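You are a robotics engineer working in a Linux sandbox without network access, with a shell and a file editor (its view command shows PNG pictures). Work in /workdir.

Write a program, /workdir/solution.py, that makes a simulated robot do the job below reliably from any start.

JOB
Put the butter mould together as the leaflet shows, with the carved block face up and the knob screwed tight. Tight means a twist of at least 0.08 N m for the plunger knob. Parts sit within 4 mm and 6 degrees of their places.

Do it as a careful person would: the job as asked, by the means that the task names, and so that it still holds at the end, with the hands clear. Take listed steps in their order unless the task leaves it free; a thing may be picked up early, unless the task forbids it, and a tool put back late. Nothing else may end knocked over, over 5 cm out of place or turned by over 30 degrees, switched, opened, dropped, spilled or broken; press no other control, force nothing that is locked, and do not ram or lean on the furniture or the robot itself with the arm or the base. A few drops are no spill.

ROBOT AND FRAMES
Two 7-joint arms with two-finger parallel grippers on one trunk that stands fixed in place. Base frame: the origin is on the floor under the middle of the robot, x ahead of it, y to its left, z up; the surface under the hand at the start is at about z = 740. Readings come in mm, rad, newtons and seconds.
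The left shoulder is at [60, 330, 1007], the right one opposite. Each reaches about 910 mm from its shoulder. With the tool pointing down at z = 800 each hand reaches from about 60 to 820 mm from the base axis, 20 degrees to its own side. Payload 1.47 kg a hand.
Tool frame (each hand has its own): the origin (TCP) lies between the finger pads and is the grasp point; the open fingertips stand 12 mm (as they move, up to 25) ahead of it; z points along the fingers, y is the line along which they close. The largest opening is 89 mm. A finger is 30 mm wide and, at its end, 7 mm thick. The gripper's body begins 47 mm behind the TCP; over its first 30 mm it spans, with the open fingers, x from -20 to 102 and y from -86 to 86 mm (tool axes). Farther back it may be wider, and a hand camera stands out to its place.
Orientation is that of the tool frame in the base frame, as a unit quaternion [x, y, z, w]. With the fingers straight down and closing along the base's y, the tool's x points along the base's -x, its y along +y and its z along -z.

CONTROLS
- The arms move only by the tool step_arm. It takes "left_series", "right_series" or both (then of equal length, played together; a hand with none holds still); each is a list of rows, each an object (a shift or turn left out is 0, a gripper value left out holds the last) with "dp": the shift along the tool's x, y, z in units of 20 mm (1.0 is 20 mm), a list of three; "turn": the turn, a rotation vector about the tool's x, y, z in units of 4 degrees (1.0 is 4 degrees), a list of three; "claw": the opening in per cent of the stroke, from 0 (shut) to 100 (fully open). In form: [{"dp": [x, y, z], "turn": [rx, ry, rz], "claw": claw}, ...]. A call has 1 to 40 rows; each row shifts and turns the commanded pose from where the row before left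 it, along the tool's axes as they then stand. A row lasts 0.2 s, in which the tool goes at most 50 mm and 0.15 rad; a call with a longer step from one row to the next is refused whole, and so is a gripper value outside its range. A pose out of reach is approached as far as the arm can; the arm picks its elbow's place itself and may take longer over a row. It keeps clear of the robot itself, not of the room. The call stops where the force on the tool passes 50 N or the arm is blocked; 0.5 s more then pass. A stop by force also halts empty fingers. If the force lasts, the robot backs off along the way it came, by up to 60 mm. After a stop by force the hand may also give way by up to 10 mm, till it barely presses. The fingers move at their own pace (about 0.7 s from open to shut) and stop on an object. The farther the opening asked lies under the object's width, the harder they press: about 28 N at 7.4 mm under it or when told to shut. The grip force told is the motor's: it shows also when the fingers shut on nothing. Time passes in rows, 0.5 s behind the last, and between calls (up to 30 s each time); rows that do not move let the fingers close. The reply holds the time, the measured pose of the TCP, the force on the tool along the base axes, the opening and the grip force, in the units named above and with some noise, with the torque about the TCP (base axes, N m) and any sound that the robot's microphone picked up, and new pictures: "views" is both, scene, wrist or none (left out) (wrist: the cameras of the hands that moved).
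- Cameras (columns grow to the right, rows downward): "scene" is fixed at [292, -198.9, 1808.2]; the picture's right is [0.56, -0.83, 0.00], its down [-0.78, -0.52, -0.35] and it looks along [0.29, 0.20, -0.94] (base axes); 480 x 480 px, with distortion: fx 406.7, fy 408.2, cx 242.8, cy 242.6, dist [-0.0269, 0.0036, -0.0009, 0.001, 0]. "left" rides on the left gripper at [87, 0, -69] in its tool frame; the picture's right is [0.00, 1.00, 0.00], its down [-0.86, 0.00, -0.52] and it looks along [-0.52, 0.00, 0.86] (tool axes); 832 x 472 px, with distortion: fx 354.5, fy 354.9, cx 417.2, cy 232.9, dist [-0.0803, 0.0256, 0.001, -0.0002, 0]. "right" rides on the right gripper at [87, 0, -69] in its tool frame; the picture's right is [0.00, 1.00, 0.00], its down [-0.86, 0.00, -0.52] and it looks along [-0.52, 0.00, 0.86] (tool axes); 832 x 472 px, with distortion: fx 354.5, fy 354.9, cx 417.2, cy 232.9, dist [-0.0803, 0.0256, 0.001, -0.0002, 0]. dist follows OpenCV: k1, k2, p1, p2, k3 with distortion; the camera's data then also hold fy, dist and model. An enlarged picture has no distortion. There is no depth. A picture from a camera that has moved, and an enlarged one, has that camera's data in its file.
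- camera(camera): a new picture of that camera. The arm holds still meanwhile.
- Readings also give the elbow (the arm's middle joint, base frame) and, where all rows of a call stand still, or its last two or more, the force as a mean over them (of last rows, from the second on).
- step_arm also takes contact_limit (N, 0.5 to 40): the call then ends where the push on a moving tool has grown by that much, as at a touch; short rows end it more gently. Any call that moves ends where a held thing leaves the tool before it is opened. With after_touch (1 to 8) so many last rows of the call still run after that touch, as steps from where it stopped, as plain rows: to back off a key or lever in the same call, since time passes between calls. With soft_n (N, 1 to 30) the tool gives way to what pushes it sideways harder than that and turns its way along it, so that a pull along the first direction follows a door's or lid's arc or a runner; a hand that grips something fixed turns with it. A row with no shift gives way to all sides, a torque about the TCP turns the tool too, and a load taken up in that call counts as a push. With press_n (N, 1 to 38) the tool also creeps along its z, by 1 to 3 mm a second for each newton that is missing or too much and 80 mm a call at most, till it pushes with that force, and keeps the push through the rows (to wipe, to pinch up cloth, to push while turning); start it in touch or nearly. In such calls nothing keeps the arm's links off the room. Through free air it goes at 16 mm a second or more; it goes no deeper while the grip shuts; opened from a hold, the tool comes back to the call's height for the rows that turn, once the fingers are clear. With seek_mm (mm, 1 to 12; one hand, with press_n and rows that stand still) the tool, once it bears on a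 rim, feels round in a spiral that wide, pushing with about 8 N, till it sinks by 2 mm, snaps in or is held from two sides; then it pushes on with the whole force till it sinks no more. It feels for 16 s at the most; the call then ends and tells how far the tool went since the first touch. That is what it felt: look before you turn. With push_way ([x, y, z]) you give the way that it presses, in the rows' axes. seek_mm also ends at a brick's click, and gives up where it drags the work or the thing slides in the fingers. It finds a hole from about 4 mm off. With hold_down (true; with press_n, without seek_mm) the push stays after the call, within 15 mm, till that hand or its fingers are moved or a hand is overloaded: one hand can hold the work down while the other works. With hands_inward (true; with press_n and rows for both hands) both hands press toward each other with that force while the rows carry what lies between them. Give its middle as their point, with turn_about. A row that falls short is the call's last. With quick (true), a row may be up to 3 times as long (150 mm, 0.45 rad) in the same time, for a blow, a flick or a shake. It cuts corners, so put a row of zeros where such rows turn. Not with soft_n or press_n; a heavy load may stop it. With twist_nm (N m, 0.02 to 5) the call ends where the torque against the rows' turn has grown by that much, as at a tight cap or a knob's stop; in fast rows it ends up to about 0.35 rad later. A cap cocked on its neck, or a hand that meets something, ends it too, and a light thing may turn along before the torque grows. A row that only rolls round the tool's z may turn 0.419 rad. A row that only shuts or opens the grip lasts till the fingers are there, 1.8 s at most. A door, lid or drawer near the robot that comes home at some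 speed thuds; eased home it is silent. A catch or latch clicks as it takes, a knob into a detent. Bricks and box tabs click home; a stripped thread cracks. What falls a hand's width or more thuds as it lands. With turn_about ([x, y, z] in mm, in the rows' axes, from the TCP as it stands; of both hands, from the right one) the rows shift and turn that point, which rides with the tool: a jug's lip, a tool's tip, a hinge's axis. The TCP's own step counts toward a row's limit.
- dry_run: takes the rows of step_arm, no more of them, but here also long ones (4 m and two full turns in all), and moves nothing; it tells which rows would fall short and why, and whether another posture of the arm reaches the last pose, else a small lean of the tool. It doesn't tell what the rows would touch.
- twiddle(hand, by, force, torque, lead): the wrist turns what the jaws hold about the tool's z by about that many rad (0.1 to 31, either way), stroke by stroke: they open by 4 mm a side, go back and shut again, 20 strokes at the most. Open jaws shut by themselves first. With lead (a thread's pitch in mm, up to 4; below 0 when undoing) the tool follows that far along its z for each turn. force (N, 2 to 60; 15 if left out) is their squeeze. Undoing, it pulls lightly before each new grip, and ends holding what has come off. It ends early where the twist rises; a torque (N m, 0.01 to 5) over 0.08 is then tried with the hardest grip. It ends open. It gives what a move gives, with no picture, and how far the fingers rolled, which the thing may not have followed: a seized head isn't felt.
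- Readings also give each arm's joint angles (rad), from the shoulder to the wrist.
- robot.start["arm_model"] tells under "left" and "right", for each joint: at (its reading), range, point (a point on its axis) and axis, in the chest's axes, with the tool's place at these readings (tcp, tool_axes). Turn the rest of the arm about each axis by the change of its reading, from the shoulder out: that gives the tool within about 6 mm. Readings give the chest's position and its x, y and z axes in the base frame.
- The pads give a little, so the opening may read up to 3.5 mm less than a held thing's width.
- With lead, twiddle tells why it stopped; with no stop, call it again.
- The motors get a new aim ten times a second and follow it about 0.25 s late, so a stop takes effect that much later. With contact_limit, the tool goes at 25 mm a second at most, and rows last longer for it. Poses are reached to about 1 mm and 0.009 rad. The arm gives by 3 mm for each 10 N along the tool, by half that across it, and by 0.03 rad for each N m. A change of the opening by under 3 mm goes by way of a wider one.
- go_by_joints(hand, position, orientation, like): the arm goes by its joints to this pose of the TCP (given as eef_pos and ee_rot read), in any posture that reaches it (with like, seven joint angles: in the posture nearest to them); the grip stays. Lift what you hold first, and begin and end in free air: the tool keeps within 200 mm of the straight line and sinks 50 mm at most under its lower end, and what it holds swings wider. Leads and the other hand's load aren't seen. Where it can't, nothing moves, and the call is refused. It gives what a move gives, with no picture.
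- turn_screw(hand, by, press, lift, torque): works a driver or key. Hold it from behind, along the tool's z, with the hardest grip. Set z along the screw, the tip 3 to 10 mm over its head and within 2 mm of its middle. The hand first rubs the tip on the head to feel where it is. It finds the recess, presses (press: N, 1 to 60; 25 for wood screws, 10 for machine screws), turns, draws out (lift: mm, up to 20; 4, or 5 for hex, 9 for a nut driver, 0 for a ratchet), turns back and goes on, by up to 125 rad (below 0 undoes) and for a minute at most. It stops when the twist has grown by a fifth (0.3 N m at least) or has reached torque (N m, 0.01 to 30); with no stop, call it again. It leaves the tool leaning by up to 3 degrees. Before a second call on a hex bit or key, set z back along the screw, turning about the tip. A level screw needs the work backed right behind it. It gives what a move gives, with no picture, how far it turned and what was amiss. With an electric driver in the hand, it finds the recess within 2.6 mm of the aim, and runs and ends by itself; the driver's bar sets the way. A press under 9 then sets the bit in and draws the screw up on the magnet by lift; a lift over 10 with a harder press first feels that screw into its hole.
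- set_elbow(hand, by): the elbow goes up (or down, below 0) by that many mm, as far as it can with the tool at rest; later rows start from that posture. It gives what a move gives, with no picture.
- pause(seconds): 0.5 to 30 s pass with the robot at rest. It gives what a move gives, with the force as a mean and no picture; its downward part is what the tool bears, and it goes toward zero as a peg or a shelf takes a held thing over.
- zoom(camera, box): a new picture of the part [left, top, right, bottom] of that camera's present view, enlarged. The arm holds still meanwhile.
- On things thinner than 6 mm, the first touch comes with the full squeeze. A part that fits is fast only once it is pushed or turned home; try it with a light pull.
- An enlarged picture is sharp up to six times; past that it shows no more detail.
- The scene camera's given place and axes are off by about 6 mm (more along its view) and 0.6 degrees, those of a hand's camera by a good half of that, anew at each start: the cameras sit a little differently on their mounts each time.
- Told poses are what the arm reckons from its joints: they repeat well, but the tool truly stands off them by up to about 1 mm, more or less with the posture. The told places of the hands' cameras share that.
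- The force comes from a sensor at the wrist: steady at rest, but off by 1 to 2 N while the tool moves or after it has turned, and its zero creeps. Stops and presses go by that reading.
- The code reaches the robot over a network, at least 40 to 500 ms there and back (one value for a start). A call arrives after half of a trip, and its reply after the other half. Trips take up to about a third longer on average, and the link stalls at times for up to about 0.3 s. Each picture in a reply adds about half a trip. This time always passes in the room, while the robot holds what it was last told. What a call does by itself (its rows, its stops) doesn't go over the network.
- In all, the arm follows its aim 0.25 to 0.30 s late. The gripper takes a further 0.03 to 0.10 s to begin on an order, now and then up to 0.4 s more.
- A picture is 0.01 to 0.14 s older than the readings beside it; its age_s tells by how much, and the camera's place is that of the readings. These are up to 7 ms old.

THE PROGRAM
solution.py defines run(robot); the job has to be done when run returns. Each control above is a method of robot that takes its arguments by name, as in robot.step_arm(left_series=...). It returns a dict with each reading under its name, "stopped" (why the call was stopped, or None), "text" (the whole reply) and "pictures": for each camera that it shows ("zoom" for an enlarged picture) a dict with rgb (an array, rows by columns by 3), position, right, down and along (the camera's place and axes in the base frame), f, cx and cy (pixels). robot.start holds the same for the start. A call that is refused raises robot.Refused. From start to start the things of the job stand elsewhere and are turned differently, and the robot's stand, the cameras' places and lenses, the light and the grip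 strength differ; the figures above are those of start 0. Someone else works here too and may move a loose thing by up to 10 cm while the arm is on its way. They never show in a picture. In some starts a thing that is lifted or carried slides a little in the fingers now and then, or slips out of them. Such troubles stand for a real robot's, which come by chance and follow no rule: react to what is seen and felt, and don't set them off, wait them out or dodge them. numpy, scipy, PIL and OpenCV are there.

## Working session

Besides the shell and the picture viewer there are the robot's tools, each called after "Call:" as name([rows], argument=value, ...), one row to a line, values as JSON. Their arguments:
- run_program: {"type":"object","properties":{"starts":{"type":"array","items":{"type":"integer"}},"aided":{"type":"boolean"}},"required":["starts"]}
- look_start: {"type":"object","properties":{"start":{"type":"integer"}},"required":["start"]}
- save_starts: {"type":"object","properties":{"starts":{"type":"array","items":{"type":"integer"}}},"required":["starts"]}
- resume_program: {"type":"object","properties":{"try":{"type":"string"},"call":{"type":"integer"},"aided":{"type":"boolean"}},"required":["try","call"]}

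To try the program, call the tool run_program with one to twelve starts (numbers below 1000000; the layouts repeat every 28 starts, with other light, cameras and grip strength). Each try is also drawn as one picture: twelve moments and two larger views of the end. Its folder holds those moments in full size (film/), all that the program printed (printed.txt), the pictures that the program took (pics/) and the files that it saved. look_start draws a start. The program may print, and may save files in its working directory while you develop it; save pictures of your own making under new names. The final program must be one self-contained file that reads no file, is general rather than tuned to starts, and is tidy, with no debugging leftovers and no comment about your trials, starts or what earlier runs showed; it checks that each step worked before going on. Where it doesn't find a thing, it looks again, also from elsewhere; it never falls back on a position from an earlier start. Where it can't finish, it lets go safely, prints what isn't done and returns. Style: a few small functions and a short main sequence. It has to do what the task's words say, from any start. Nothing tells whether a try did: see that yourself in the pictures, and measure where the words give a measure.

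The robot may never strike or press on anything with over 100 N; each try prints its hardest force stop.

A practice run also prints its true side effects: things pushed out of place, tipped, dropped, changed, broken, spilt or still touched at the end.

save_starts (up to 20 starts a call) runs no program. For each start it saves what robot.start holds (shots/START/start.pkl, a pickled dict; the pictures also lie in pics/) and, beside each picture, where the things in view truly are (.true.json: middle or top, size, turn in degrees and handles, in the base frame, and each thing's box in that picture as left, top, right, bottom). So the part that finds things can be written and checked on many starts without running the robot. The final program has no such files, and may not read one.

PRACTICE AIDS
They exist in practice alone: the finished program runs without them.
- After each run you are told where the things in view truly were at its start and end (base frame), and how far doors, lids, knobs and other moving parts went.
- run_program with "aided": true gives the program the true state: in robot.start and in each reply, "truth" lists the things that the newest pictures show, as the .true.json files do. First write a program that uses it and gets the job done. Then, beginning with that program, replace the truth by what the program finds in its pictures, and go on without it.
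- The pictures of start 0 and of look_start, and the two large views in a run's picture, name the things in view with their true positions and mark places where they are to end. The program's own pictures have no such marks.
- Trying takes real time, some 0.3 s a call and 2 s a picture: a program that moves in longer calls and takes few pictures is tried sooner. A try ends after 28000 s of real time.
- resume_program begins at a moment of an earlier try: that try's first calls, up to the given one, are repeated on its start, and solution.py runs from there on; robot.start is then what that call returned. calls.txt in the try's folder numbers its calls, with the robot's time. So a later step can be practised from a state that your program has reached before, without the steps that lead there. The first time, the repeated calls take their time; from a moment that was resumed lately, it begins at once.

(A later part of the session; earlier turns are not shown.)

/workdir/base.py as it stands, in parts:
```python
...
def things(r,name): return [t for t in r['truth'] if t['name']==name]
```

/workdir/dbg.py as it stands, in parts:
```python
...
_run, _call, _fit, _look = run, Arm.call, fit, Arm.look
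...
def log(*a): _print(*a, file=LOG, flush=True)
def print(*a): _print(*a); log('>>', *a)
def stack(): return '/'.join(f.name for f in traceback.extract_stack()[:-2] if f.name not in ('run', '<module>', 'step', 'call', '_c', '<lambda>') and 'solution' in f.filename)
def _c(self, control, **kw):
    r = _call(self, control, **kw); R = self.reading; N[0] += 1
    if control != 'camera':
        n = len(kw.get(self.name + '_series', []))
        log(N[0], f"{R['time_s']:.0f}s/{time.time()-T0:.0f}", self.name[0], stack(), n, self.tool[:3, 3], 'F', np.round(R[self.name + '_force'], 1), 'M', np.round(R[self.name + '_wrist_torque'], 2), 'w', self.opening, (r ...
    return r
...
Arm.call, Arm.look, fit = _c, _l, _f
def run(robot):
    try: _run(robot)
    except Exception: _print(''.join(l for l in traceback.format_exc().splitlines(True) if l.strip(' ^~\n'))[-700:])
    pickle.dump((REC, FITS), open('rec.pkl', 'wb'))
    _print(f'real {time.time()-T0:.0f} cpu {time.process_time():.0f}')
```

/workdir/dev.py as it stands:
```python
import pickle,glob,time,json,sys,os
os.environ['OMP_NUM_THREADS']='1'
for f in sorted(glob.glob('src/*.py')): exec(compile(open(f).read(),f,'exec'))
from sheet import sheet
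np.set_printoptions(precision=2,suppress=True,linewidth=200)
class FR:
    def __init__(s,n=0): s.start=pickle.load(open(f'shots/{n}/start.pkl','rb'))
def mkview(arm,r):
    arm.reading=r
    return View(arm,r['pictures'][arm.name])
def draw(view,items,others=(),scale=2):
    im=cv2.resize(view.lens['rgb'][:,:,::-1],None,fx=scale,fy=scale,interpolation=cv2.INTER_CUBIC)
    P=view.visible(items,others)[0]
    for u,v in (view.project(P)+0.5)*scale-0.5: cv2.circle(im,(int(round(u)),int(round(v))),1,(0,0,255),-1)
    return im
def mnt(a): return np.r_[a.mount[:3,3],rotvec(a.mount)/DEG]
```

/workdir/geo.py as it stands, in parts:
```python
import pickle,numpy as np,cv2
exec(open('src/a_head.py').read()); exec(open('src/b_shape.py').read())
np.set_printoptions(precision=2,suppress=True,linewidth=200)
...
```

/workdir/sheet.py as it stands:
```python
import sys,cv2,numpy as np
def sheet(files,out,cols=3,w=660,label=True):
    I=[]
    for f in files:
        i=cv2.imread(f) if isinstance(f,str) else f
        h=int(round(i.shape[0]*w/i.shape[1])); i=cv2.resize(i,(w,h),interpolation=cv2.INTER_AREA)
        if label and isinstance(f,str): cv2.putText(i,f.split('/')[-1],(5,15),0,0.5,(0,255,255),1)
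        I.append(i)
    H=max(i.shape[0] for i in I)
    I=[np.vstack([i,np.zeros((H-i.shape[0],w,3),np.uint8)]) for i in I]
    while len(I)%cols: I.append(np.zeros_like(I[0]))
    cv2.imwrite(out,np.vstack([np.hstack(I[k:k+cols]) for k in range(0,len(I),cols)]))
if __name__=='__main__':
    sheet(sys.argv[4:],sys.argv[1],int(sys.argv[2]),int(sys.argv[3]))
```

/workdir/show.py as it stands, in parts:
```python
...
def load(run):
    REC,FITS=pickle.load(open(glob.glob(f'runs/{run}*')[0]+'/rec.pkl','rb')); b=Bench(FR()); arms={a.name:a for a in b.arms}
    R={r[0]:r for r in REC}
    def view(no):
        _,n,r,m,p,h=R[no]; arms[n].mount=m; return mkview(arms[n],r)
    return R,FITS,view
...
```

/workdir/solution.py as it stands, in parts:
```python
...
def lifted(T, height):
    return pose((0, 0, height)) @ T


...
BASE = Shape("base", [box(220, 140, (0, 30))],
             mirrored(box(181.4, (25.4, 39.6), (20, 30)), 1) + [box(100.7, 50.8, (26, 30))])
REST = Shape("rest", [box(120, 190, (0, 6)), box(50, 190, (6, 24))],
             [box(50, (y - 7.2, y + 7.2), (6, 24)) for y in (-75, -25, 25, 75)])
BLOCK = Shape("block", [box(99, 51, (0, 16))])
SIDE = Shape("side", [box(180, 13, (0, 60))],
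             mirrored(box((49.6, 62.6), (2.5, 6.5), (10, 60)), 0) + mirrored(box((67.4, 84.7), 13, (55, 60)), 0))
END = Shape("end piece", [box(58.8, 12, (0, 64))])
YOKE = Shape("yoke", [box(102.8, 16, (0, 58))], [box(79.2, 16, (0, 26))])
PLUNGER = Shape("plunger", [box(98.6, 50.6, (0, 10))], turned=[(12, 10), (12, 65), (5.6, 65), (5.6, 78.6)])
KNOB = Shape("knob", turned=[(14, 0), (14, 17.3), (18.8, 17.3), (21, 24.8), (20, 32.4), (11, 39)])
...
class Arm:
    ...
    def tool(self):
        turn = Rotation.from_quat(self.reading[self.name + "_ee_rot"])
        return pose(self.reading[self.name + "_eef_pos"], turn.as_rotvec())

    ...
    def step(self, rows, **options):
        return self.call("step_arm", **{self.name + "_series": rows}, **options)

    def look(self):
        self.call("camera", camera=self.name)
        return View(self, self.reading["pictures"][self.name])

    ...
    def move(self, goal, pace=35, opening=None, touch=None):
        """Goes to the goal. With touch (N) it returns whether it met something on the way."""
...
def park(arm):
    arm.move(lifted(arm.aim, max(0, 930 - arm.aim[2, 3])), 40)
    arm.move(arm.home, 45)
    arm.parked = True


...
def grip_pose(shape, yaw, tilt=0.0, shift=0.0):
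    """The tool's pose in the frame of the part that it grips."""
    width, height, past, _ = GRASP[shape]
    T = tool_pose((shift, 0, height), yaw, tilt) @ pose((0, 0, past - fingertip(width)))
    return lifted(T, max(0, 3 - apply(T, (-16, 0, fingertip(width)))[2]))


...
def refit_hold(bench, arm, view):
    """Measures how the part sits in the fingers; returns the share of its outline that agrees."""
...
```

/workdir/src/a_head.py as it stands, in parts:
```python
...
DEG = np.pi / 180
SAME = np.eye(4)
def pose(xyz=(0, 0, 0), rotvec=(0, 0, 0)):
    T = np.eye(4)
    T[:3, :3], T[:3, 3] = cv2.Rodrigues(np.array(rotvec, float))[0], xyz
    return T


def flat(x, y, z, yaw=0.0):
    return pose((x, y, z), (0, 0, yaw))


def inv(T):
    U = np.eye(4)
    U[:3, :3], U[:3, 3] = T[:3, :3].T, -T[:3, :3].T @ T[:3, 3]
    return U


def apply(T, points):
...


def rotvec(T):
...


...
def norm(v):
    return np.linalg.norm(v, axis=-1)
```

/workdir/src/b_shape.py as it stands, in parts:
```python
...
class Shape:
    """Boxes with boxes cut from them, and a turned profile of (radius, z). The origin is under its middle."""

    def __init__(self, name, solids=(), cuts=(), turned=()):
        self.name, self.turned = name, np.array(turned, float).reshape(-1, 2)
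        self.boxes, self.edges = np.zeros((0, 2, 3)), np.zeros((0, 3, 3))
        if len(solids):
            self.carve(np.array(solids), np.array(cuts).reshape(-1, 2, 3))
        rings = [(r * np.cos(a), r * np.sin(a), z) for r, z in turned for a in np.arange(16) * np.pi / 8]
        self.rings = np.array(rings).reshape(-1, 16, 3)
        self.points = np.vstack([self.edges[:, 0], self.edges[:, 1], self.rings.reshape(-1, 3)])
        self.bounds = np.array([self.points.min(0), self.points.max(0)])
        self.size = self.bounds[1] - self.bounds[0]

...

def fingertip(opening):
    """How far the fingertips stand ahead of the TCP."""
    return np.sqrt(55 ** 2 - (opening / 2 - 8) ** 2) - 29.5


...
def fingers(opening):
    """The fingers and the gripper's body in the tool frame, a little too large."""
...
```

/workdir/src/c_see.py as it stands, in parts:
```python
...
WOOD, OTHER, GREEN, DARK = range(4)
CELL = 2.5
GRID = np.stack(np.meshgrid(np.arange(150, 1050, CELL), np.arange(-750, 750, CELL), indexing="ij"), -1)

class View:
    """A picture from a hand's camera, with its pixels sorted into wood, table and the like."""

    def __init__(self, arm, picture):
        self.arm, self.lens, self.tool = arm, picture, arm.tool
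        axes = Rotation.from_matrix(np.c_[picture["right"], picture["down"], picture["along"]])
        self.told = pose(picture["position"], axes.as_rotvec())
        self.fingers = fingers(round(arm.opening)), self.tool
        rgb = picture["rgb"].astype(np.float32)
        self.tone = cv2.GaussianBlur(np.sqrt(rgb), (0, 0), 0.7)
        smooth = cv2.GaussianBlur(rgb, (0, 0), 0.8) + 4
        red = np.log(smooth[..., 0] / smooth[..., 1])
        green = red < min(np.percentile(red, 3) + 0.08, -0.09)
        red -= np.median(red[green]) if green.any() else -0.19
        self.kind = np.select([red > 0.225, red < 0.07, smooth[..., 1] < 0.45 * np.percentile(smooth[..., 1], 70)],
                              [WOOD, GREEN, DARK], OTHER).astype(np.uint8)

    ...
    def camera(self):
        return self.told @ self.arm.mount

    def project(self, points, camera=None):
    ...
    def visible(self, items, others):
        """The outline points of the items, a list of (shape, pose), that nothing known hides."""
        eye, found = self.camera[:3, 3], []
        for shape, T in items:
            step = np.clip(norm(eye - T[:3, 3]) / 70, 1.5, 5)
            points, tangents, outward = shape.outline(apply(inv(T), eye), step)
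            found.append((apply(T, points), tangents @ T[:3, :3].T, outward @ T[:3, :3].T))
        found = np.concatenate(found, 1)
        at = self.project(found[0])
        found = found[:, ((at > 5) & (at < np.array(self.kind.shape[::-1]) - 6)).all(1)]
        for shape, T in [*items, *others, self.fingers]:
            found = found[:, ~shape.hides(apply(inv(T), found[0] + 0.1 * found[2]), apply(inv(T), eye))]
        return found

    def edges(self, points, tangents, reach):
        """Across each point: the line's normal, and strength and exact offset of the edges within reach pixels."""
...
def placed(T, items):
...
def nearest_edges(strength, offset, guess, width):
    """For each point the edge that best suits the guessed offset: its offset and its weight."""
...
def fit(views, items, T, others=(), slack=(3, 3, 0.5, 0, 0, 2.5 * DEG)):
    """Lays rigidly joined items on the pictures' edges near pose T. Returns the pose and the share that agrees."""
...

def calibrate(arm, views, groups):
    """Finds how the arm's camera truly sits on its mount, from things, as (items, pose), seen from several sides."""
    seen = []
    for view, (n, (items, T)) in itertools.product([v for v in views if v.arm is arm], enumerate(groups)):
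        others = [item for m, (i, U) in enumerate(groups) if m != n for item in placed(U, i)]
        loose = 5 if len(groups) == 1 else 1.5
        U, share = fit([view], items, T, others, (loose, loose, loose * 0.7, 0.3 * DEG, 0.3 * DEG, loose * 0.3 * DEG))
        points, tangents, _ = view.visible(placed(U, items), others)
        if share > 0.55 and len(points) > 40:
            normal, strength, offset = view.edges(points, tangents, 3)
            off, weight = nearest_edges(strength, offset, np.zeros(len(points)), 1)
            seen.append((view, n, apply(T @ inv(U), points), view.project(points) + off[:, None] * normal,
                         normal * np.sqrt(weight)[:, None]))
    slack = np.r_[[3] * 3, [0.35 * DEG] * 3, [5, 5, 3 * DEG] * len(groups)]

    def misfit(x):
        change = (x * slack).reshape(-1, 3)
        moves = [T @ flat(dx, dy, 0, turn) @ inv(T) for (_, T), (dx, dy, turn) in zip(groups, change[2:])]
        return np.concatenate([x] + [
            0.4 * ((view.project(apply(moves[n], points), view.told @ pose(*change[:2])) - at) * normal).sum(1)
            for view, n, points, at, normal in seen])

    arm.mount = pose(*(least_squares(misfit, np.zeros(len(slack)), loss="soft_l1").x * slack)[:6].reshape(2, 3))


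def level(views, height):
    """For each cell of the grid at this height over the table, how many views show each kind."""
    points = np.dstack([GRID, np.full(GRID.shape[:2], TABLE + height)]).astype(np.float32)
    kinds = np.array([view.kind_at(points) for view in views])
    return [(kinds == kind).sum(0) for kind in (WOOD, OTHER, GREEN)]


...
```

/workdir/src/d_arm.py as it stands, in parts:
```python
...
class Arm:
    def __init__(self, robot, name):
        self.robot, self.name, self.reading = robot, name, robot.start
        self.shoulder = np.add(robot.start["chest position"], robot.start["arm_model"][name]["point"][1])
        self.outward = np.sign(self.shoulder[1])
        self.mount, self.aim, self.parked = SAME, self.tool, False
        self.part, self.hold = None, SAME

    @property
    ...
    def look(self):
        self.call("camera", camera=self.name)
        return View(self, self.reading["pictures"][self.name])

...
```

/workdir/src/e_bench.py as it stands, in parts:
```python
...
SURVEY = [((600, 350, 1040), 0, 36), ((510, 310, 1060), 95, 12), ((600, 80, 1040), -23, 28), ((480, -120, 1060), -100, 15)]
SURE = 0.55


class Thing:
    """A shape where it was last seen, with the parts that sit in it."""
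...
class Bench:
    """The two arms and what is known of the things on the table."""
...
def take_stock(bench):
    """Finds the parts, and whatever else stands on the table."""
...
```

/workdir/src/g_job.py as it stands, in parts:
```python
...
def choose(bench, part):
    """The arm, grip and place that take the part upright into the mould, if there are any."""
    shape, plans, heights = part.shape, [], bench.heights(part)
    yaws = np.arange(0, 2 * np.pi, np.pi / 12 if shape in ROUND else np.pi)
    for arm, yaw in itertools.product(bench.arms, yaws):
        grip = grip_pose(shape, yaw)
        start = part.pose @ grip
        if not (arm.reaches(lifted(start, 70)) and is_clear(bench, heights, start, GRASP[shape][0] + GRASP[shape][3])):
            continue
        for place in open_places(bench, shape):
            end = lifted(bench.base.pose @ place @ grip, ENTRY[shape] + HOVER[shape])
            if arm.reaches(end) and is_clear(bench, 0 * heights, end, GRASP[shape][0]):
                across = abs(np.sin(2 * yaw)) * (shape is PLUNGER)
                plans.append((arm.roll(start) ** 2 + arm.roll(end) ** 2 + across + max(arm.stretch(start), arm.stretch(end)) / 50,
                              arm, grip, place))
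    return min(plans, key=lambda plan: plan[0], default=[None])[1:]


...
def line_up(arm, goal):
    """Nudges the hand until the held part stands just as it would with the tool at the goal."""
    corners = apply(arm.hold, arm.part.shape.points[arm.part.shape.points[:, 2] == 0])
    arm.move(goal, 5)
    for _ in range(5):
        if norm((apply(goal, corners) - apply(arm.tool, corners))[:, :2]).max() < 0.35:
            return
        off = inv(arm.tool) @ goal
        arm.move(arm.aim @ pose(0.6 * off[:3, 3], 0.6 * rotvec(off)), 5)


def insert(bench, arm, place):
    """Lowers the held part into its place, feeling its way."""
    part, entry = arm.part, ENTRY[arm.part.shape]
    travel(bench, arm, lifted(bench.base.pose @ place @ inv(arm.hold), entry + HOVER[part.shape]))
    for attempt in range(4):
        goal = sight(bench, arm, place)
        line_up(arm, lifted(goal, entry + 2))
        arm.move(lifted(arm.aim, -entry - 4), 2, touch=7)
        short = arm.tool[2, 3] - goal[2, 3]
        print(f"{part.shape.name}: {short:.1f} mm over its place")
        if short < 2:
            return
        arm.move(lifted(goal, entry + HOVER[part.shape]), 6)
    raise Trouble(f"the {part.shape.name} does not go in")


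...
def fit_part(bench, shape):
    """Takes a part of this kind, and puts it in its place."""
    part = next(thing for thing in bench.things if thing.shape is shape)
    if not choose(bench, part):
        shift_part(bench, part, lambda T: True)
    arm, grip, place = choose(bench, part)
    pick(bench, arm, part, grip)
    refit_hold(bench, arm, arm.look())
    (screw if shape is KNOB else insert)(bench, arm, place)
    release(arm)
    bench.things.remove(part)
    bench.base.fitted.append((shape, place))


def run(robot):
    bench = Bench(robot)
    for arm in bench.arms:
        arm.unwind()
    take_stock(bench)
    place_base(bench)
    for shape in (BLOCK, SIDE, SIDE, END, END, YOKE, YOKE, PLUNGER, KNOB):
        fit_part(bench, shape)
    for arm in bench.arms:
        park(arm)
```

View /workdir/v/a.png

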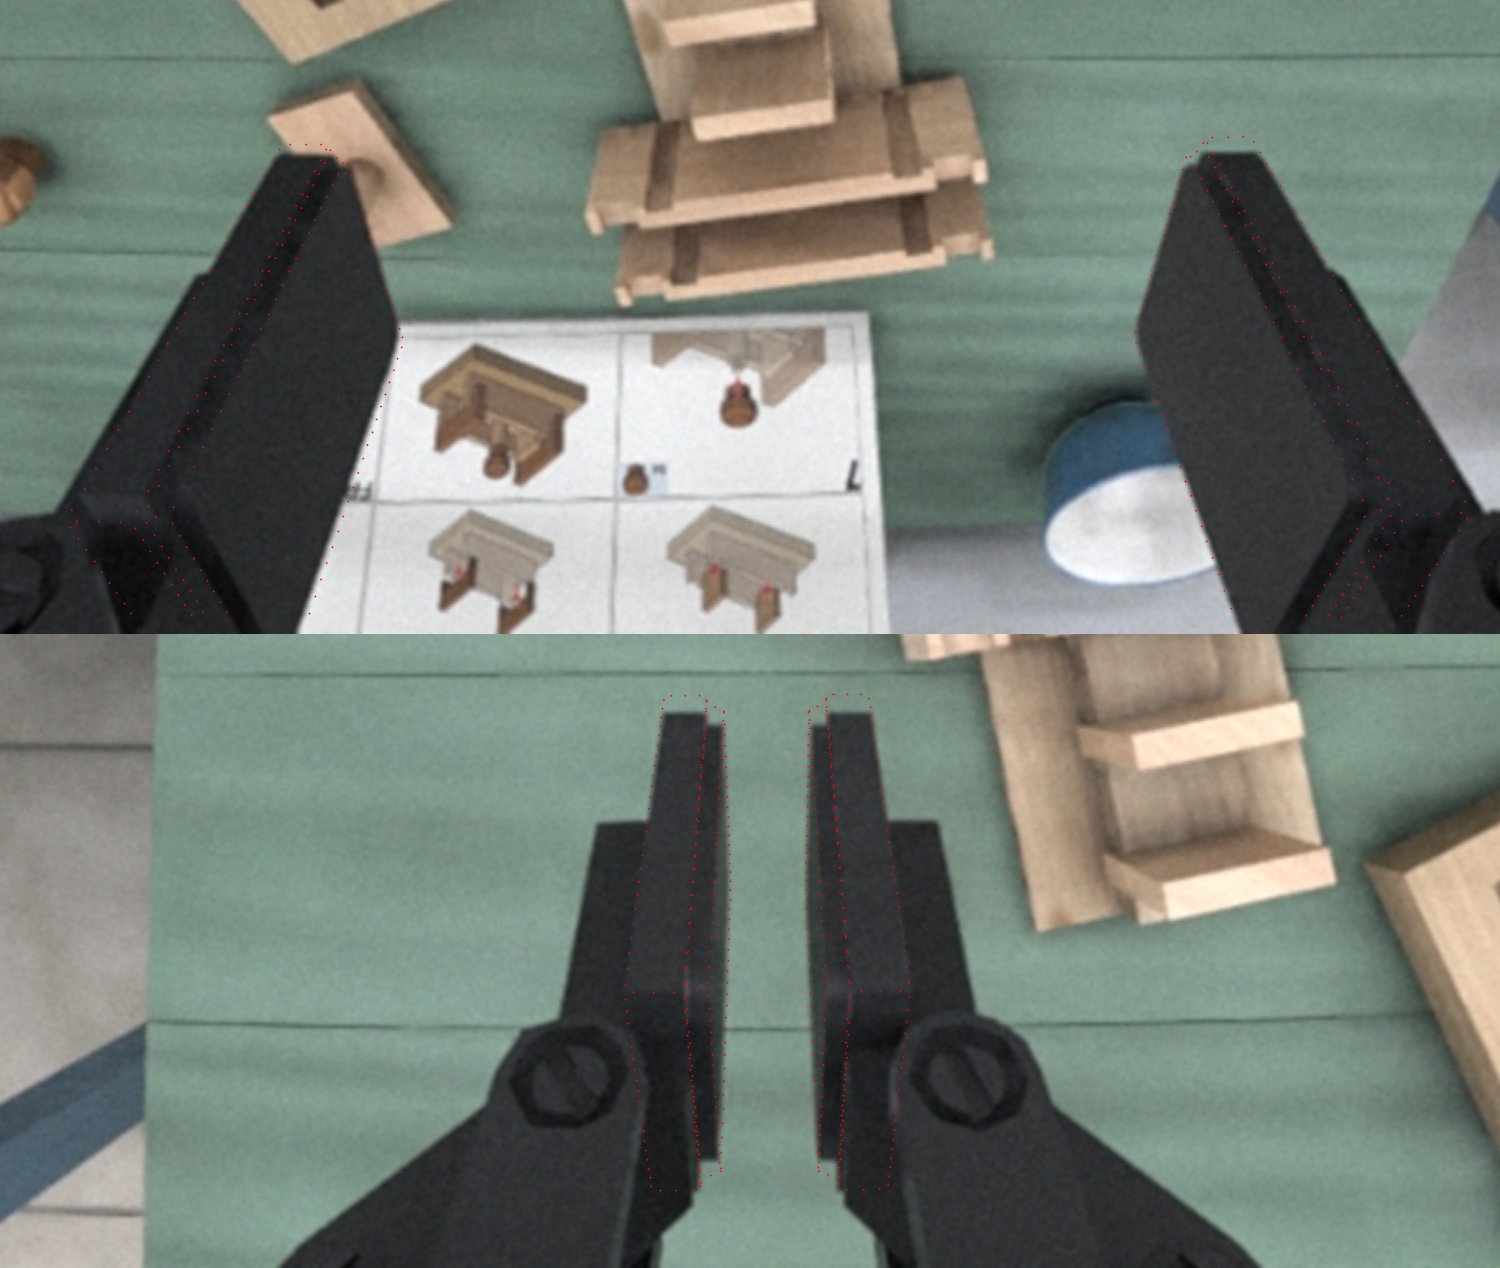

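```bash
cd /workdir; python3 - <<'E'
s=open('src/b_shape.py').read()
s=s.replace('''    def __init__(self, name, solids=(), cuts=(), turned=()):''','''    def __init__(self, name, solids=(), cuts=(), turned=(), edges=()):''')
s=s.replace("np.zeros((0, 2, 3)), np.zeros((0, 3, 3))","np.zeros((0, 2, 3)), np.array(edges, float).reshape(-1, 3, 3)")
s=s.replace('''

def fingertip(opening):''','''PADS = Shape("outline of the open fingers", edges=[
    [(x0, side * y, z0), (x1, side * y, z1), (0, 0, 0)] for side in (-1, 1)
    for x0, x1, y, z0, z1 in [(-11, 11, 44.4, 11.4, 11.4), (-15, -15, 44.4, -22, 8), (16, 16, 51.4, -5, 9)]])


def fingertip(opening):''')
open('src/b_shape.py','w').write(s)
s=open('src/c_see.py').read()
s=s.replace('''    def __init__(self, arm, picture):
        self.arm, self.lens, self.tool = arm, picture, arm.tool
        axes = Rotation.from_matrix(np.c_[picture["right"], picture["down"], picture["along"]])
        self.told = pose(picture["position"], axes.as_rotvec())
        self.fingers = fingers(round(arm.opening)), self.tool
        rgb = picture["rgb"].astype(np.float32)''','''    def __init__(self, arm):
        self.arm, self.lens, self.tool = arm, arm.reading["pictures"][arm.name], arm.tool
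        self.hand = [(fingers(round(arm.opening)), self.tool)]
        rgb = self.lens["rgb"].astype(np.float32)''')
s=s.replace("return self.told @ self.arm.mount","return self.tool @ self.arm.mount")
s=s.replace("[*items, *others, self.fingers]","[*items, *others, *self.hand]")
i,j=s.index("def calibrate("),s.index("def level(")
s=s[:i]+'''def sighting(view, items, T, others, slack):
    """Points of the items at T, where their edges truly show in the view, and the edges' weighted normals."""
    U, share = fit([view], items, T, others, slack)
    points, tangents, _ = view.visible(placed(U, items), others)
    if share < SURE or len(points) < 40:
        return None
    normal, strength, offset = view.edges(points, tangents, 3)
    off, weight = nearest_edges(strength, offset, np.zeros(len(points)), 1)
    return apply(T @ inv(U), points), view.project(points) + off[:, None] * normal, normal * np.sqrt(weight)[:, None]


def calibrate(arm, views, groups):
    """Finds how the arm's camera truly sits, from its own fingers and from things, as (items, pose), seen all round."""
    views, seen = [view for view in views if view.arm is arm], []
    loose = 5 if len(groups) == 1 else 1.5
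    slack = loose, loose, 0.7 * loose, 0.3 * DEG, 0.3 * DEG, 0.3 * loose * DEG
    for (k, view), (n, (items, T)) in itertools.product(enumerate(views), enumerate(groups)):
        others = [item for m, (i, U) in enumerate(groups) if m != n for item in placed(U, i)]
        seen.append((k, n, sighting(view, items, T, others, slack)))
    first = arm.first_view
    pads = sighting(first, [(PADS, SAME)], first.tool, (), (loose, loose, loose, 0, 0, 0.4 * DEG))
    slack = np.r_[[3] * 3, [0.35 * DEG] * 3, ([0.2] * 3 + [0.02 * DEG] * 3) * len(views), [5, 5, 3 * DEG] * len(groups)]

    def misfit(x):
        change = (x * slack).reshape(-1, 3)
        mount = arm.told_mount @ pose(*change[:2])
        cameras = [view.tool @ pose(*change[2 * k + 2:2 * k + 4]) @ mount for k, view in enumerate(views)]
        moves = [T @ flat(dx, dy, 0, turn) @ inv(T) for (_, T), (dx, dy, turn) in zip(groups, change[-len(groups):])]
        sights = [(views[k], inv(moves[n]) @ cameras[k], 0.4, *s) for k, n, s in seen if s]
        sights += [(first, first.tool @ mount, PADW, *pads)] if pads else []
        return np.concatenate([x] + [weight * ((view.project(points, camera) - at) * normal).sum(1)
                                     for view, camera, weight, points, at, normal in sights])

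    best = least_squares(misfit, np.zeros(len(slack)), loss="soft_l1", max_nfev=12).x * slack
    arm.mount = arm.told_mount @ pose(best[:3], best[3:6])


'''+s[j:]
s=s.replace("CELL = 2.5\n","SURE = 0.55\nPADW = 1\nCELL = 2.5\n")
open('src/c_see.py','w').write(s)
s=open('src/e_bench.py').read().replace("SURE = 0.55\n","")
open('src/e_bench.py','w').write(s)
s=open('src/d_arm.py').read()
s=s.replace('''        self.mount, self.aim, self.parked = SAME, self.tool, False
        self.part, self.hold = None, SAME
''','''        self.aim, self.parked, self.part, self.hold = self.tool, False, None, SAME
        self.first_view = View(self)
        self.first_view.hand, lens = [], self.first_view.lens
        axes = Rotation.from_matrix(np.c_[lens["right"], lens["down"], lens["along"]])
        self.mount = self.told_mount = inv(self.tool) @ pose(lens["position"], axes.as_rotvec())
''')
s=s.replace('return View(self, self.reading["pictures"][self.name])','return View(self)')
open('src/d_arm.py','w').write(s)
s=open('dev.py').read()
s=s.replace("View(arm,r['pictures'][arm.name])","View(arm)").replace("def mnt(a): return np.r_[a.mount[:3,3],rotvec(a.mount)/DEG]","def mnt(a): d=inv(a.told_mount)@a.mount; return np.r_[d[:3,3],rotvec(d)/DEG]")
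open('dev.py','w').write(s)
E
cat > t5.py <<'E'
exec(open('dev.py').read())
PADW=float(sys.argv[1]); allr=[]
for f in sys.argv[2:]:
    n0=int(f.split('start')[1]); t0=time.time()
    S=pickle.load(open(f+'/survey.pkl','rb')); fr=FR(n0); b=Bench(fr); arms={a.name:a for a in b.arms}
    truth={(t['name'],tuple(t['centre'])):t for n,r in S for t in r['truth']}
    V=[mkview(arms[n],r) for n,r in S]
    survey=lambda bench:V
    take_stock(b); out=[]
    for th in b.things[:7]:
        t=min([t for t in truth.values() if th.shape.name in t['name']],key=lambda t:norm(np.array(t['centre'][:2])-th.pose[:2,3]))
        out.append(norm(th.pose[:2,3]-t['centre'][:2]))
    for a in b.arms:
        v=a.first_view; it=[(PADS,SAME)]
        T,sh=fit([v],it,v.tool,(),(2,2,2,0,0,0.3*DEG)); T,sh=fit([v],it,T,(),(1,1,1,0,0,0.3*DEG)); d=inv(v.tool)@T
        print(f[5:],a.name[0],mnt(a),f'pads {sh:.2f}',d[:3,3],f'{rotvec(d)[2]/DEG:.2f}',np.round(out,1) if a.name=='left' else f'{time.time()-t0:.0f}s'); allr.append(np.r_[d[:3,3],rotvec(d)[2]/DEG])
print(np.mean(allr,0),np.std(allr,0))
E
(python3 t5.py 0 runs/012_start{9,15,22,18} runs/010_start4 runs/011_start{0,8} > /tmp/o1 &  python3 t5.py 0 runs/011_start{11,18,19,22,23,24,26} > /tmp/o2; wait); cat /tmp/o1 /tmp/o2
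```

```text
012_start9 l [ 0.89 -2.8   0.71 -0.02 -0.17  0.44] pads 0.35 [ 1.83  1.56 -0.66] 0.44 [0.4 1.4 1.3 1.1 1.  1.9 0.9]
012_start9 r [ 1.79  6.28 -5.66  0.21 -0.32  0.41] pads 0.34 [ 0.28  1.13 -1.34] 0.24 20s
012_start15 l [ 2.02 -0.44 -0.3  -0.09 -0.04 -0.46] pads 0.33 [-0.01  0.32 -0.92] -0.16 [1.  1.2 2.3 0.7 0.5 0.3 1.2]
012_start15 r [ 2.19  1.96  5.27 -0.08  0.59  0.03] pads 0.27 [ 1.01  1.06 -0.33] 0.28 21s
012_start22 l [3.18 3.2  3.88 0.06 0.21 0.04] pads 0.15 [ 0.88  1.02 -0.62] 0.22 [0.2 0.2 2.4 0.8 0.7 0.9 0.9]
012_start22 r [ 4.54 -3.1  -6.2   0.06 -0.08  0.22] pads 0.50 [ 0.91  0.73 -1.45] 0.09 22s
012_start18 l [-0.14  2.38 -1.44  0.07  0.07 -0.06] pads 0.35 [ 0.89  0.18 -0.82] -0.19 [0.9 0.4 0.8 0.5 0.3 0.4 1. ]
012_start18 r [-1.3   0.76  4.29 -0.28 -0.12  0.13] pads 0.91 [ 0.18  0.8  -0.59] 0.22 23s
010_start4 l [-0.23 -4.63  9.38 -0.05  0.43  0.26] pads 0.28 [-0.19 -0.79 -0.73] 0.07 [2.6 1.4 2.5 2.4 0.6 1.4 0.9]
010_start4 r [ 3.95 -1.83  0.79 -0.44  0.14  0.11] pads 0.23 [2.04 1.05 0.21] -0.15 25s
011_start0 l [-2.38 -0.08  4.71 -0.01  0.12  0.  ] pads 0.38 [ 0.34  0.67 -1.29] -0.09 [1.6 0.5 1.4 1.  1.4 1.5 0.4]
011_start0 r [-1.55  0.35 -4.71 -0.19  0.13 -0.4 ] pads 0.62 [ 0.93  0.33 -0.71] -0.15 24s
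011_start8 l [ 4.99 -0.96  8.1   0.2  -0.06 -0.1 ] pads 0.64 [ 0.35  0.79 -1.34] 0.14 [0.9 0.7 4.  0.7 0.2 1.7 2.2]
011_start8 r [ 0.58 -1.35 -2.41  0.21 -0.01  0.19] pads 0.48 [ 0.98 -0.18 -0.55] -0.06 28s
[ 0.74  0.62 -0.8   0.06] [0.62 0.58 0.44 0.19]
011_start11 l [-2.85 -3.37 -1.52  0.37  0.23 -0.46] pads 0.37 [-0.1  -1.12 -1.49] -0.30 [0.6 0.8 2.  0.6 1.5 1.  0.6]
011_start11 r [-0.61  0.99  2.34 -0.26 -0.64 -0.37] pads 0.49 [ 1.18  0.86 -0.65] -0.34 20s
011_start18 l [ 0.63  1.38 -1.42 -0.01  0.1   0.23] pads 0.35 [ 1.61  0.91 -0.42] 0.18 [0.7 1.4 1.6 2.6 0.6 1.  3.2]
011_start18 r [-2.43 -0.6   3.82 -0.28 -0.07 -0.26] pads 0.91 [ 1.59 -0.08 -0.28] -0.28 20s
011_start19 l [ 1.15 -1.58  0.41 -0.35 -0.31  0.12] pads 0.31 [ 0.48 -0.05 -0.61] -0.06 [0.6 1.1 2.8 1.  0.8 0.6 1. ]
011_start19 r [ 3.82  1.73  4.81  0.1   0.38 -0.08] pads 0.28 [-0.5  0.2 -1.5] 0.04 19s
011_start22 l [2.87 3.58 3.68 0.13 0.16 0.01] pads 0.15 [ 0.72  0.61 -0.9 ] 0.17 [0.6 0.5 2.6 1.4 1.7 1.7 1.5]
011_start22 r [ 5.22 -4.71 -6.13 -0.08 -0.19  0.19] pads 0.50 [ 2.1   1.15 -0.8 ] -0.00 21s
011_start23 l [-3.23 -1.32 -1.08  0.09  0.63 -0.17] pads 0.28 [ 0.87 -0.99 -3.5 ] -0.34 [2.2 2.  0.6 1.1 0.5 1.9 0.7]
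011_start23 r [-0.42 -0.82 -4.98  0.11 -0.04  0.21] pads 0.55 [ 0.15  0.29 -2.14] 0.11 23s
011_start24 l [ 2.27 -4.66  3.39 -0.06 -0.3  -0.08] pads 0.22 [ 0.33  0.58 -0.42] -0.02 [2.6 1.4 1.1 0.9 2.4 0.5 0.9]
011_start24 r [ 6.52 -2.41  4.26  0.16 -0.28 -0.12] pads 0.54 [ 0.16  2.58 -0.89] 0.46 20s
011_start26 l [ 1.06  1.61  0.33 -0.18  0.26 -0.04] pads 0.23 [ 1.03  0.76 -0.61] 0.06 [0.3 0.5 1.2 1.2 2.6 2.2 2.9]
011_start26 r [-1.2   4.26  2.83  0.1  -0.34  0.3 ] pads 0.33 [ 0.21  1.75 -1.17] 0.34 24s
[ 0.7   0.53 -1.1   0.  ] [0.71 0.94 0.83 0.24]
```

```bash
cd /workdir; python3 - <<'E'
s=open('src/b_shape.py').read()
i,j=s.index("PADS = "),s.index("def fingertip")
s=s[:i]+'''PADS = Shape("outline of the open fingers", edges=[
    np.multiply(line, (1, side, 1)) for side in (-1, 1) for line in [
        [(-10, 44.4, 10.5), (12, 44.4, 10.5), (0, -1, 1)], [(-14.3, 44.4, -23), (-14.3, 44.4, 7), (-1, -1, 0)],
        [(16.7, 51.4, -6), (16.7, 51.4, 8), (1, 1, 0)]]])


'''+s[j:]
open('src/b_shape.py','w').write(s)
E
(python3 t5.py 1 runs/012_start{9,15,22,18} > /tmp/o1 &  python3 t5.py 1 runs/011_start{18,22,23,24} > /tmp/o2; wait); cat /tmp/o1 /tmp/o2
```

```text
012_start9 l [-1.06 -1.52  0.94  0.13 -0.    0.21] pads 0.83 [ 0.05  0.09 -0.01] 0.20 [0.5 0.6 0.6 0.6 0.3 1.1 0.5]
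012_start9 r [ 0.45  5.61 -5.48  0.13 -0.22  0.28] pads 0.91 [-0.03  0.05 -0.06] 0.10 30s
012_start15 l [ 1.56 -1.1  -0.56 -0.16  0.01 -0.41] pads 0.91 [-0.05 -0.03  0.  ] -0.09 [0.9 1.4 2.6 0.7 0.4 0.3 1. ]
012_start15 r [ 0.9   2.68  4.86  0.05  0.7  -0.11] pads 0.87 [0.02 0.06 0.02] 0.14 30s
012_start22 l [ 1.96  3.56  3.72  0.11  0.3  -0.09] pads 0.91 [-0.02  0.04  0.02] 0.10 [0.3 0.4 2.2 0.5 0.3 0.7 0.3]
012_start22 r [ 3.67 -3.19 -5.69  0.04 -0.02  0.16] pads 0.91 [-0.01  0.02 -0.1 ] 0.02 24s
012_start18 l [-0.44  2.65 -1.43  0.11  0.11 -0.04] pads 0.91 [ 0.   -0.04  0.  ] -0.14 [0.6 0.5 1.  0.3 0.1 0.6 1.3]
012_start18 r [-2.26  0.49  3.8  -0.28 -0.04  0.02] pads 0.91 [-0.01  0.04  0.02] 0.11 24s
[-0.01  0.03 -0.01  0.05] [0.03 0.04 0.04 0.11]
011_start18 l [-0.51  2.62 -1.44  0.13  0.19  0.11] pads 0.91 [0.05 0.02 0.03] 0.06 [0.9 0.7 1.2 1.7 0.6 0.3 2.1]
011_start18 r [-2.37  0.61  3.73 -0.17 -0.05 -0.12] pads 0.91 [ 0.03 -0.03  0.07] -0.09 27s
011_start22 l [ 2.15  3.6   3.69  0.12  0.21 -0.08] pads 0.91 [-0.03  0.03 -0.01] 0.08 [0.5 0.3 2.4 0.9 1.  1.3 0.8]
011_start22 r [ 3.82 -3.36 -5.6   0.05 -0.1   0.13] pads 0.91 [ 0.1  -0.    0.07] -0.05 24s
011_start23 l [-2.16 -2.67  1.07 -0.06  0.62  0.03] pads 0.90 [ 0.01 -0.02 -0.3 ] -0.07 [0.9 0.8 0.6 1.5 1.6 0.9 1.2]
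011_start23 r [-0.72 -1.95 -4.21 -0.01 -0.04  0.15] pads 0.88 [-0.08  0.01 -0.2 ] 0.02 25s
011_start24 l [ 1.53 -4.71  2.83 -0.05 -0.25 -0.12] pads 0.80 [-0.02 -0.01  0.03] -0.05 [0.9 1.  0.6 0.3 0.4 0.4 0.1]
011_start24 r [ 3.33 -2.89  3.94  0.17 -0.04 -0.46] pads 0.91 [ 0.03  0.06 -0.  ] 0.14 24s
[ 0.01  0.01 -0.04  0.01] [0.05 0.03 0.13 0.08]
```

```bash
cd /workdir; python3 - <<'E'
s=open('src/c_see.py').read()
s=s.replace("PADW = 1\n","").replace("PADW","2.5")
open('src/c_see.py','w').write(s)
s=open('src/g_job.py').read()
s=s.replace('''        grip = grip_pose(shape, yaw)
''','''        grip = grip_pose(shape, yaw, shift=25 * np.cos(yaw) * (shape is SIDE))
''')
s=s.replace('''    refit_hold(bench, arm, arm.look())
    (screw''','''    (screw''')
s=s.replace("for _ in range(5):\n        if norm((apply(goal, corners) - apply(arm.tool, corners))[:, :2]).max() < 0.35:","for _ in range(2):\n        if norm((apply(goal, corners) - apply(arm.tool, corners))[:, :2]).max() < 0.5:")
s=s.replace('''        arm.move(lifted(arm.aim, -entry - 4), 2, touch=7)
        short = arm.tool[2, 3] - goal[2, 3]
        print(f"{part.shape.name}: {short:.1f} mm over its place")
        if short < 2:
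            return
''','''        arm.move(lifted(arm.aim, -entry - 4), 2.5, touch=5)
        short = arm.tool[2, 3] - goal[2, 3]
        print(f"{part.shape.name}: {short:.1f} mm over its place")
        if short > 2:
            arm.step([{}] * 3, press_n=10, seek_mm=3)
            print(arm.reading["text"][:500])
            arm.aim = arm.tool
            short = arm.tool[2, 3] - goal[2, 3]
            print(f"{part.shape.name}: {short:.1f} mm over its place")
        if short < 2:
            return
''')
s=s.replace('''    take_stock(bench)
    place_base(bench)
    for shape in (BLOCK, SIDE, SIDE, END, END, YOKE, YOKE, PLUNGER, KNOB):
        fit_part(bench, shape)
    for arm in bench.arms:
        park(arm)
''','''    take_stock(bench)
    assemble(bench)
''')
s=s.replace('''def run(robot):''','''def assemble(bench):
    if not bench.base.fitted:
        place_base(bench)
    for shape in (BLOCK, SIDE, SIDE, END, END, YOKE, YOKE, PLUNGER, KNOB)[len(bench.base.fitted):]:
        fit_part(bench, shape)
    for arm in bench.arms:
        park(arm)


def run(robot):''')
open('src/g_job.py','w').write(s)
s=open('dbg.py').read()
s=s.replace("def run(robot):\n    try: _run(robot)\n",'''import io, base64, zlib
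SHAPES = {s.name: s for s in (BASE, REST, BLOCK, SIDE, END, YOKE, PLUNGER, KNOB)}
class _P(pickle.Pickler):
    def persistent_id(self, o):
        if isinstance(o, Shape): return 'S' + o.name
        if isinstance(o, type) and o.__name__ in ('Arm', 'Bench', 'Thing'): return 'C' + o.__name__
        if isinstance(o, View): return 'N'
        if o is ROBOT[0]: return 'R'
        if isinstance(o, dict) and 'rgb' in o: return 'N'
class _U(pickle.Unpickler):
    def persistent_load(self, p): return {'S': lambda: SHAPES[p[1:]], 'C': lambda: globals()[p[1:]], 'N': lambda: None, 'R': lambda: ROBOT[0]}[p[0]]()
ROBOT = [None]
def save(bench):
    f = io.BytesIO(); _P(f).dump(bench); open(f'state{N[0]}.b64', 'wb').write(base64.b64encode(zlib.compress(f.getvalue())))
def saving(f):
    def g(bench, *a):
        log('== state', N[0], f.__name__, a and a[0].name); save(bench); return f(bench, *a)
    return g
fit_part, place_base = saving(fit_part), saving(place_base)
def run(robot):
    ROBOT[0] = robot
    try:
        if RESUME:
            N[0] = RESUME[0]; assemble(_U(io.BytesIO(zlib.decompress(base64.b64decode(RESUME[1])))).load())
        else: _run(robot)
''')
s=s.replace("'_c', '<lambda>')","'_c', '<lambda>', 'g', 'assemble', 'fit_part')")
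open('dbg.py','w').write(s)
E
cat > mk.sh <<'E'
#!/bin/bash
# mk.sh | mk.sh final | mk.sh RUN CALL
cd /workdir; if [ "$1" = final ]; then cat src/*.py > solution.py; else cat src/*.py dbg.py > solution.py
if [ -n "$2" ]; then echo "RESUME = $2, '$(cat runs/$1*/state$2.b64)'" >> solution.py; else echo "RESUME = None" >> solution.py; fi; fi
python3 -c "import ast;ast.parse(open('solution.py').read())"; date
E
./mk.sh
```

```text
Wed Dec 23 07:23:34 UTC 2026
```

Call:
run_program(starts=[9], aided=true)

```text
start 9: the program ran to its end; ended at 87 s after 28 calls; force stops 0; side effects: none; picture: runs/015_start9/film.png
truly, at the start (base frame, mm): mould base middle [481.0, -1.0, 755.0], turned -156.0 degrees; carved block middle [569.0, -234.0, 748.0], turned -18.0 degrees; long side middle [657.0, 206.0, 776.0], turned 101.0 degrees; end piece middle [559.0, 187.0, 778.0], turned -79.0 degrees; mould yoke middle [498.0, -138.0, 769.0], turned 6.0 degrees; long side middle [706.0, 215.0, 776.0], turned 101.0 degrees; end piece middle [608.0, 197.0, 778.0], turned -79.0 degrees; mould yoke middle [682.0, -432.0, 769.0], turned 86.0 degrees; butter plunger middle [694.0, -10.0, 779.0], turned 20.0 degrees; plunger knob middle [695.0, -205.0, 759.0], turned 42.0 degrees; drying rest middle [632.0, 201.0, 752.0], turned -79.0 degrees
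truly, at the end (base frame, mm): mould base middle [481.0, -1.0, 755.0], turned -156.0 degrees; carved block middle [569.0, -235.0, 748.0], turned -19.0 degrees; long side middle [657.0, 206.0, 776.0], turned 101.0 degrees; end piece middle [559.0, 187.0, 778.0], turned -79.0 degrees; mould yoke middle [498.0, -138.0, 769.0], turned 6.0 degrees; long side middle [706.0, 215.0, 776.0], turned 101.0 degrees; end piece middle [608.0, 197.0, 778.0], turned -79.0 degrees; mould yoke middle [682.0, -432.0, 769.0], turned 86.0 degrees; butter plunger middle [694.0, -10.0, 779.0], turned 20.0 degrees; plunger knob middle [695.0, -205.0, 759.0], turned 42.0 degrees; drying rest middle [632.0, 201.0, 752.0], turned -79.0 degrees; leaflet middle [915.0, 52.0, 873.0], turned -87.0 degrees
 state', N[0], f.__name__, a and a[0].name); save(bench); return f(bench, *a)
  File "solution.py", line 931, in fit_part
    (screw if shape is KNOB else insert)(bench, arm, place)
  File "solution.py", line 889, in insert
    travel(bench, arm, lifted(bench.base.pose @ place @ inv(arm.hold), entry + HOVER[part.shape]))
  File "solution.py", line 695, in travel
    arm.move(lifted(goal, max(0, safe - goal[2, 3])), 30 if arm.part else 45, opening)
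  File "solution.py", line 517, in move
    raise Trouble(f"the {self.name} arm stopped: {stopped}")
<run_path>.Trouble: the right arm stopped: stopped in row 1 (right hand): the held thing left the tool; the commanded pose is now the measured one

real 135 cpu 30
```

```bash
cd /workdir; tail -n 12 runs/015_start9/log.txt | cut -c1-220; wc -l solution.py src/*; tail -5 runs/015_start9/calls.txt | cut -c1-300
```

```text
17 40s/50 r take_stock/survey/move 20 [ 599.7  -79.1 1039.6] F [0.2 0.8 0. ] M [-0.03 -0.02 -0.03] w 9.2  
19 44s/55 r take_stock/survey/move 13 [ 479.6  120.6 1060.3] F [ 0.4  0.5 -0.3] M [-0.01  0.05  0.03] w 9.2  
== state 20 place_base ()
== state 20 fit_part block
21 77s/122 r pick/travel/move 19 [ 568.5 -234.3  831.8] F [-0.2  0.4  0.4] M [ 0.04 -0.05  0.01] w 67.6  
22 78s/124 r pick/travel/move 2 [ 568.9 -234.6  811. ] F [0.2 0.  0.1] M [0.09 0.   0.01] w 67.6  
   fit pick 23 block 0.92 [ 0.08  0.23 -0.19] [ 0.    0.   -0.01]
24 79s/126 r pick/move 1 [ 568.7 -234.6  810.9] F [ 0.5  0.1 -0.1] M [0.07 0.05 0.01] w 67.6  
25 82s/129 r pick/move 10 [ 568.9 -234.6  766.2] F [-0.3  0.2 -0.2] M [-0.03 -0.04  0.  ] w 67.6  
26 84s/132 r pick/grip 2 [ 568.9 -234.6  766.5] F [ 0.   0.3 -0.2] M [-0.04  0.01  0.  ] w 50.8  
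27 86s/134 r insert/travel/move 4 [ 568.2 -234.3  833.8] F [-0.6  0.2  0. ] M [-0.04 -0.07 -0.01] w 42.0  
28 86s/135 r insert/travel/move 9 [ 568.6 -234.2  834. ] F [ 0.1 -0.7 -0.2] M [ 0.12  0.03 -0.01] w 42.0 stopped in row 1 (right hand): the held thing left the tool; the commanded pose is now the 
 1010 solution.py
   61 src/a_head.py
  123 src/b_shape.py
  234 src/c_see.py
  120 src/d_arm.py
  113 src/e_bench.py
  124 src/f_hand.py
  176 src/g_job.py
 1961 total
24 79.3 s step_arm
25 82.1 s step_arm
26 84.0 s step_arm
27 85.5 s step_arm
28 86.4 s step_arm
```

```bash
cd /workdir; sed -i "s/'w', self.opening, (r or '')\[:90\]/'w', self.opening, R[self.name + '_finger_force'], (r or '').replace('the force on the tool changed by as much as was asked', 'TOUCH')[:70]/" dbg.py; python3 - <<'E'
import pickle
REC,F=pickle.load(open('/workdir/runs/014_start9/rec.pkl','rb'))
for r in REC[8:13]: print(r[0],r[2][r[1]+'_finger_force'],r[2][r[1]+'_grip_width'])
E
./mk.sh
```

```text
23 0.1 67.2
27 22.1 50.8
31 21.7 50.8
43 0.1 28.8
47 24.0 13.2
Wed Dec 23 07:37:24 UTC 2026
```

Call:
run_program(starts=[4], aided=true)

```text
start 4: the program ran to its end; ended at 133 s after 49 calls; force stops 0; side effects: none; picture: runs/016_start4/film.png
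truly, at the start (base frame, mm): mould base middle [441.0, 136.0, 755.0], turned 4.0 degrees; carved block middle [671.0, -55.0, 748.0], turned -144.0 degrees; long side middle [534.0, 328.0, 776.0], turned 96.0 degrees; end piece middle [435.0, 317.0, 778.0], turned -84.0 degrees; mould yoke middle [538.0, -64.0, 769.0], turned 100.0 degrees; long side middle [584.0, 334.0, 776.0], turned 96.0 degrees; end piece middle [485.0, 323.0, 778.0], turned -84.0 degrees; mould yoke middle [443.0, -89.0, 769.0], turned -94.0 degrees; butter plunger middle [705.0, -193.0, 779.0], turned 13.0 degrees; plunger knob middle [611.0, 104.0, 759.0], turned 118.0 degrees; drying rest middle [510.0, 325.0, 752.0], turned -84.0 degrees
truly, at the end (base frame, mm): mould base middle [421.0, 100.0, 755.0], turned -11.0 degrees; carved block middle [421.0, 99.0, 774.0], turned 168.0 degrees; long side middle [534.0, 328.0, 776.0], turned 96.0 degrees; end piece middle [435.0, 317.0, 778.0], turned -84.0 degrees; mould yoke middle [538.0, -64.0, 769.0], turned 100.0 degrees; long side middle [584.0, 334.0, 776.0], turned 96.0 degrees; end piece middle [485.0, 323.0, 778.0], turned -84.0 degrees; mould yoke middle [443.0, -89.0, 769.0], turned -94.0 degrees; butter plunger middle [705.0, -193.0, 779.0], turned 13.0 degrees; plunger knob middle [611.0, 104.0, 759.0], turned 118.0 degrees; drying rest middle [510.0, 325.0, 752.0], turned -84.0 degrees
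block: 3.8 mm over its place
time_s: 129.0
left_eef_pos: [399.9, 429.0, 1029.2]
left_ee_rot: [1.0, -0.003, -0.001, 0.001]
left_force: [-0.1, -0.1, -0.1]
left_mean force: [-0.17, 0.07, 0.16]
left_wrist_torque: [0.03, -0.03, 0.0]
left_grip_width: 58.1
left_finger_force: 0.1
left_joint angles: [-0.454, -0.426, 0.141, 2.271, 0.061, 1.297, -0.347]
left_elbow: [-3.3, 291.0, 1295.0]
right_eef_pos: [421.4, 100.2, 790.6]
right_ee_rot: [0.994, -0.11, 0.018, -0.003]
right_force: [-3.2, 4.5, 4.9]
right_mean force: [-1.8, -0.16, 7.38]
r
block: 0.8 mm over its place
Traceback (most recent call last):
  File "solution.py", line 1006, in run
    else: _run(robot)
  File "solution.py", line 951, in run
    assemble(bench)
  File "solution.py", line 941, in assemble
    fit_part(bench, shape)
  File "solution.py", line 998, in g
    log('== state', N[0], f.__name__, a and a[0].name); save(bench); return f(bench, *a)
  File "solution.py", line 932, in fit_part
    release(arm)
  File "solution.py", line 740, in release
    arm.move(arm.aim @ pose((0, 0, -45)), 10)
  File "solution.py", line 521, in move
    raise Trouble(f"the {self.name} arm fell short of its aim")
<run_path>.Trouble: the right arm fell short of its aim

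real 164 cpu 23
```

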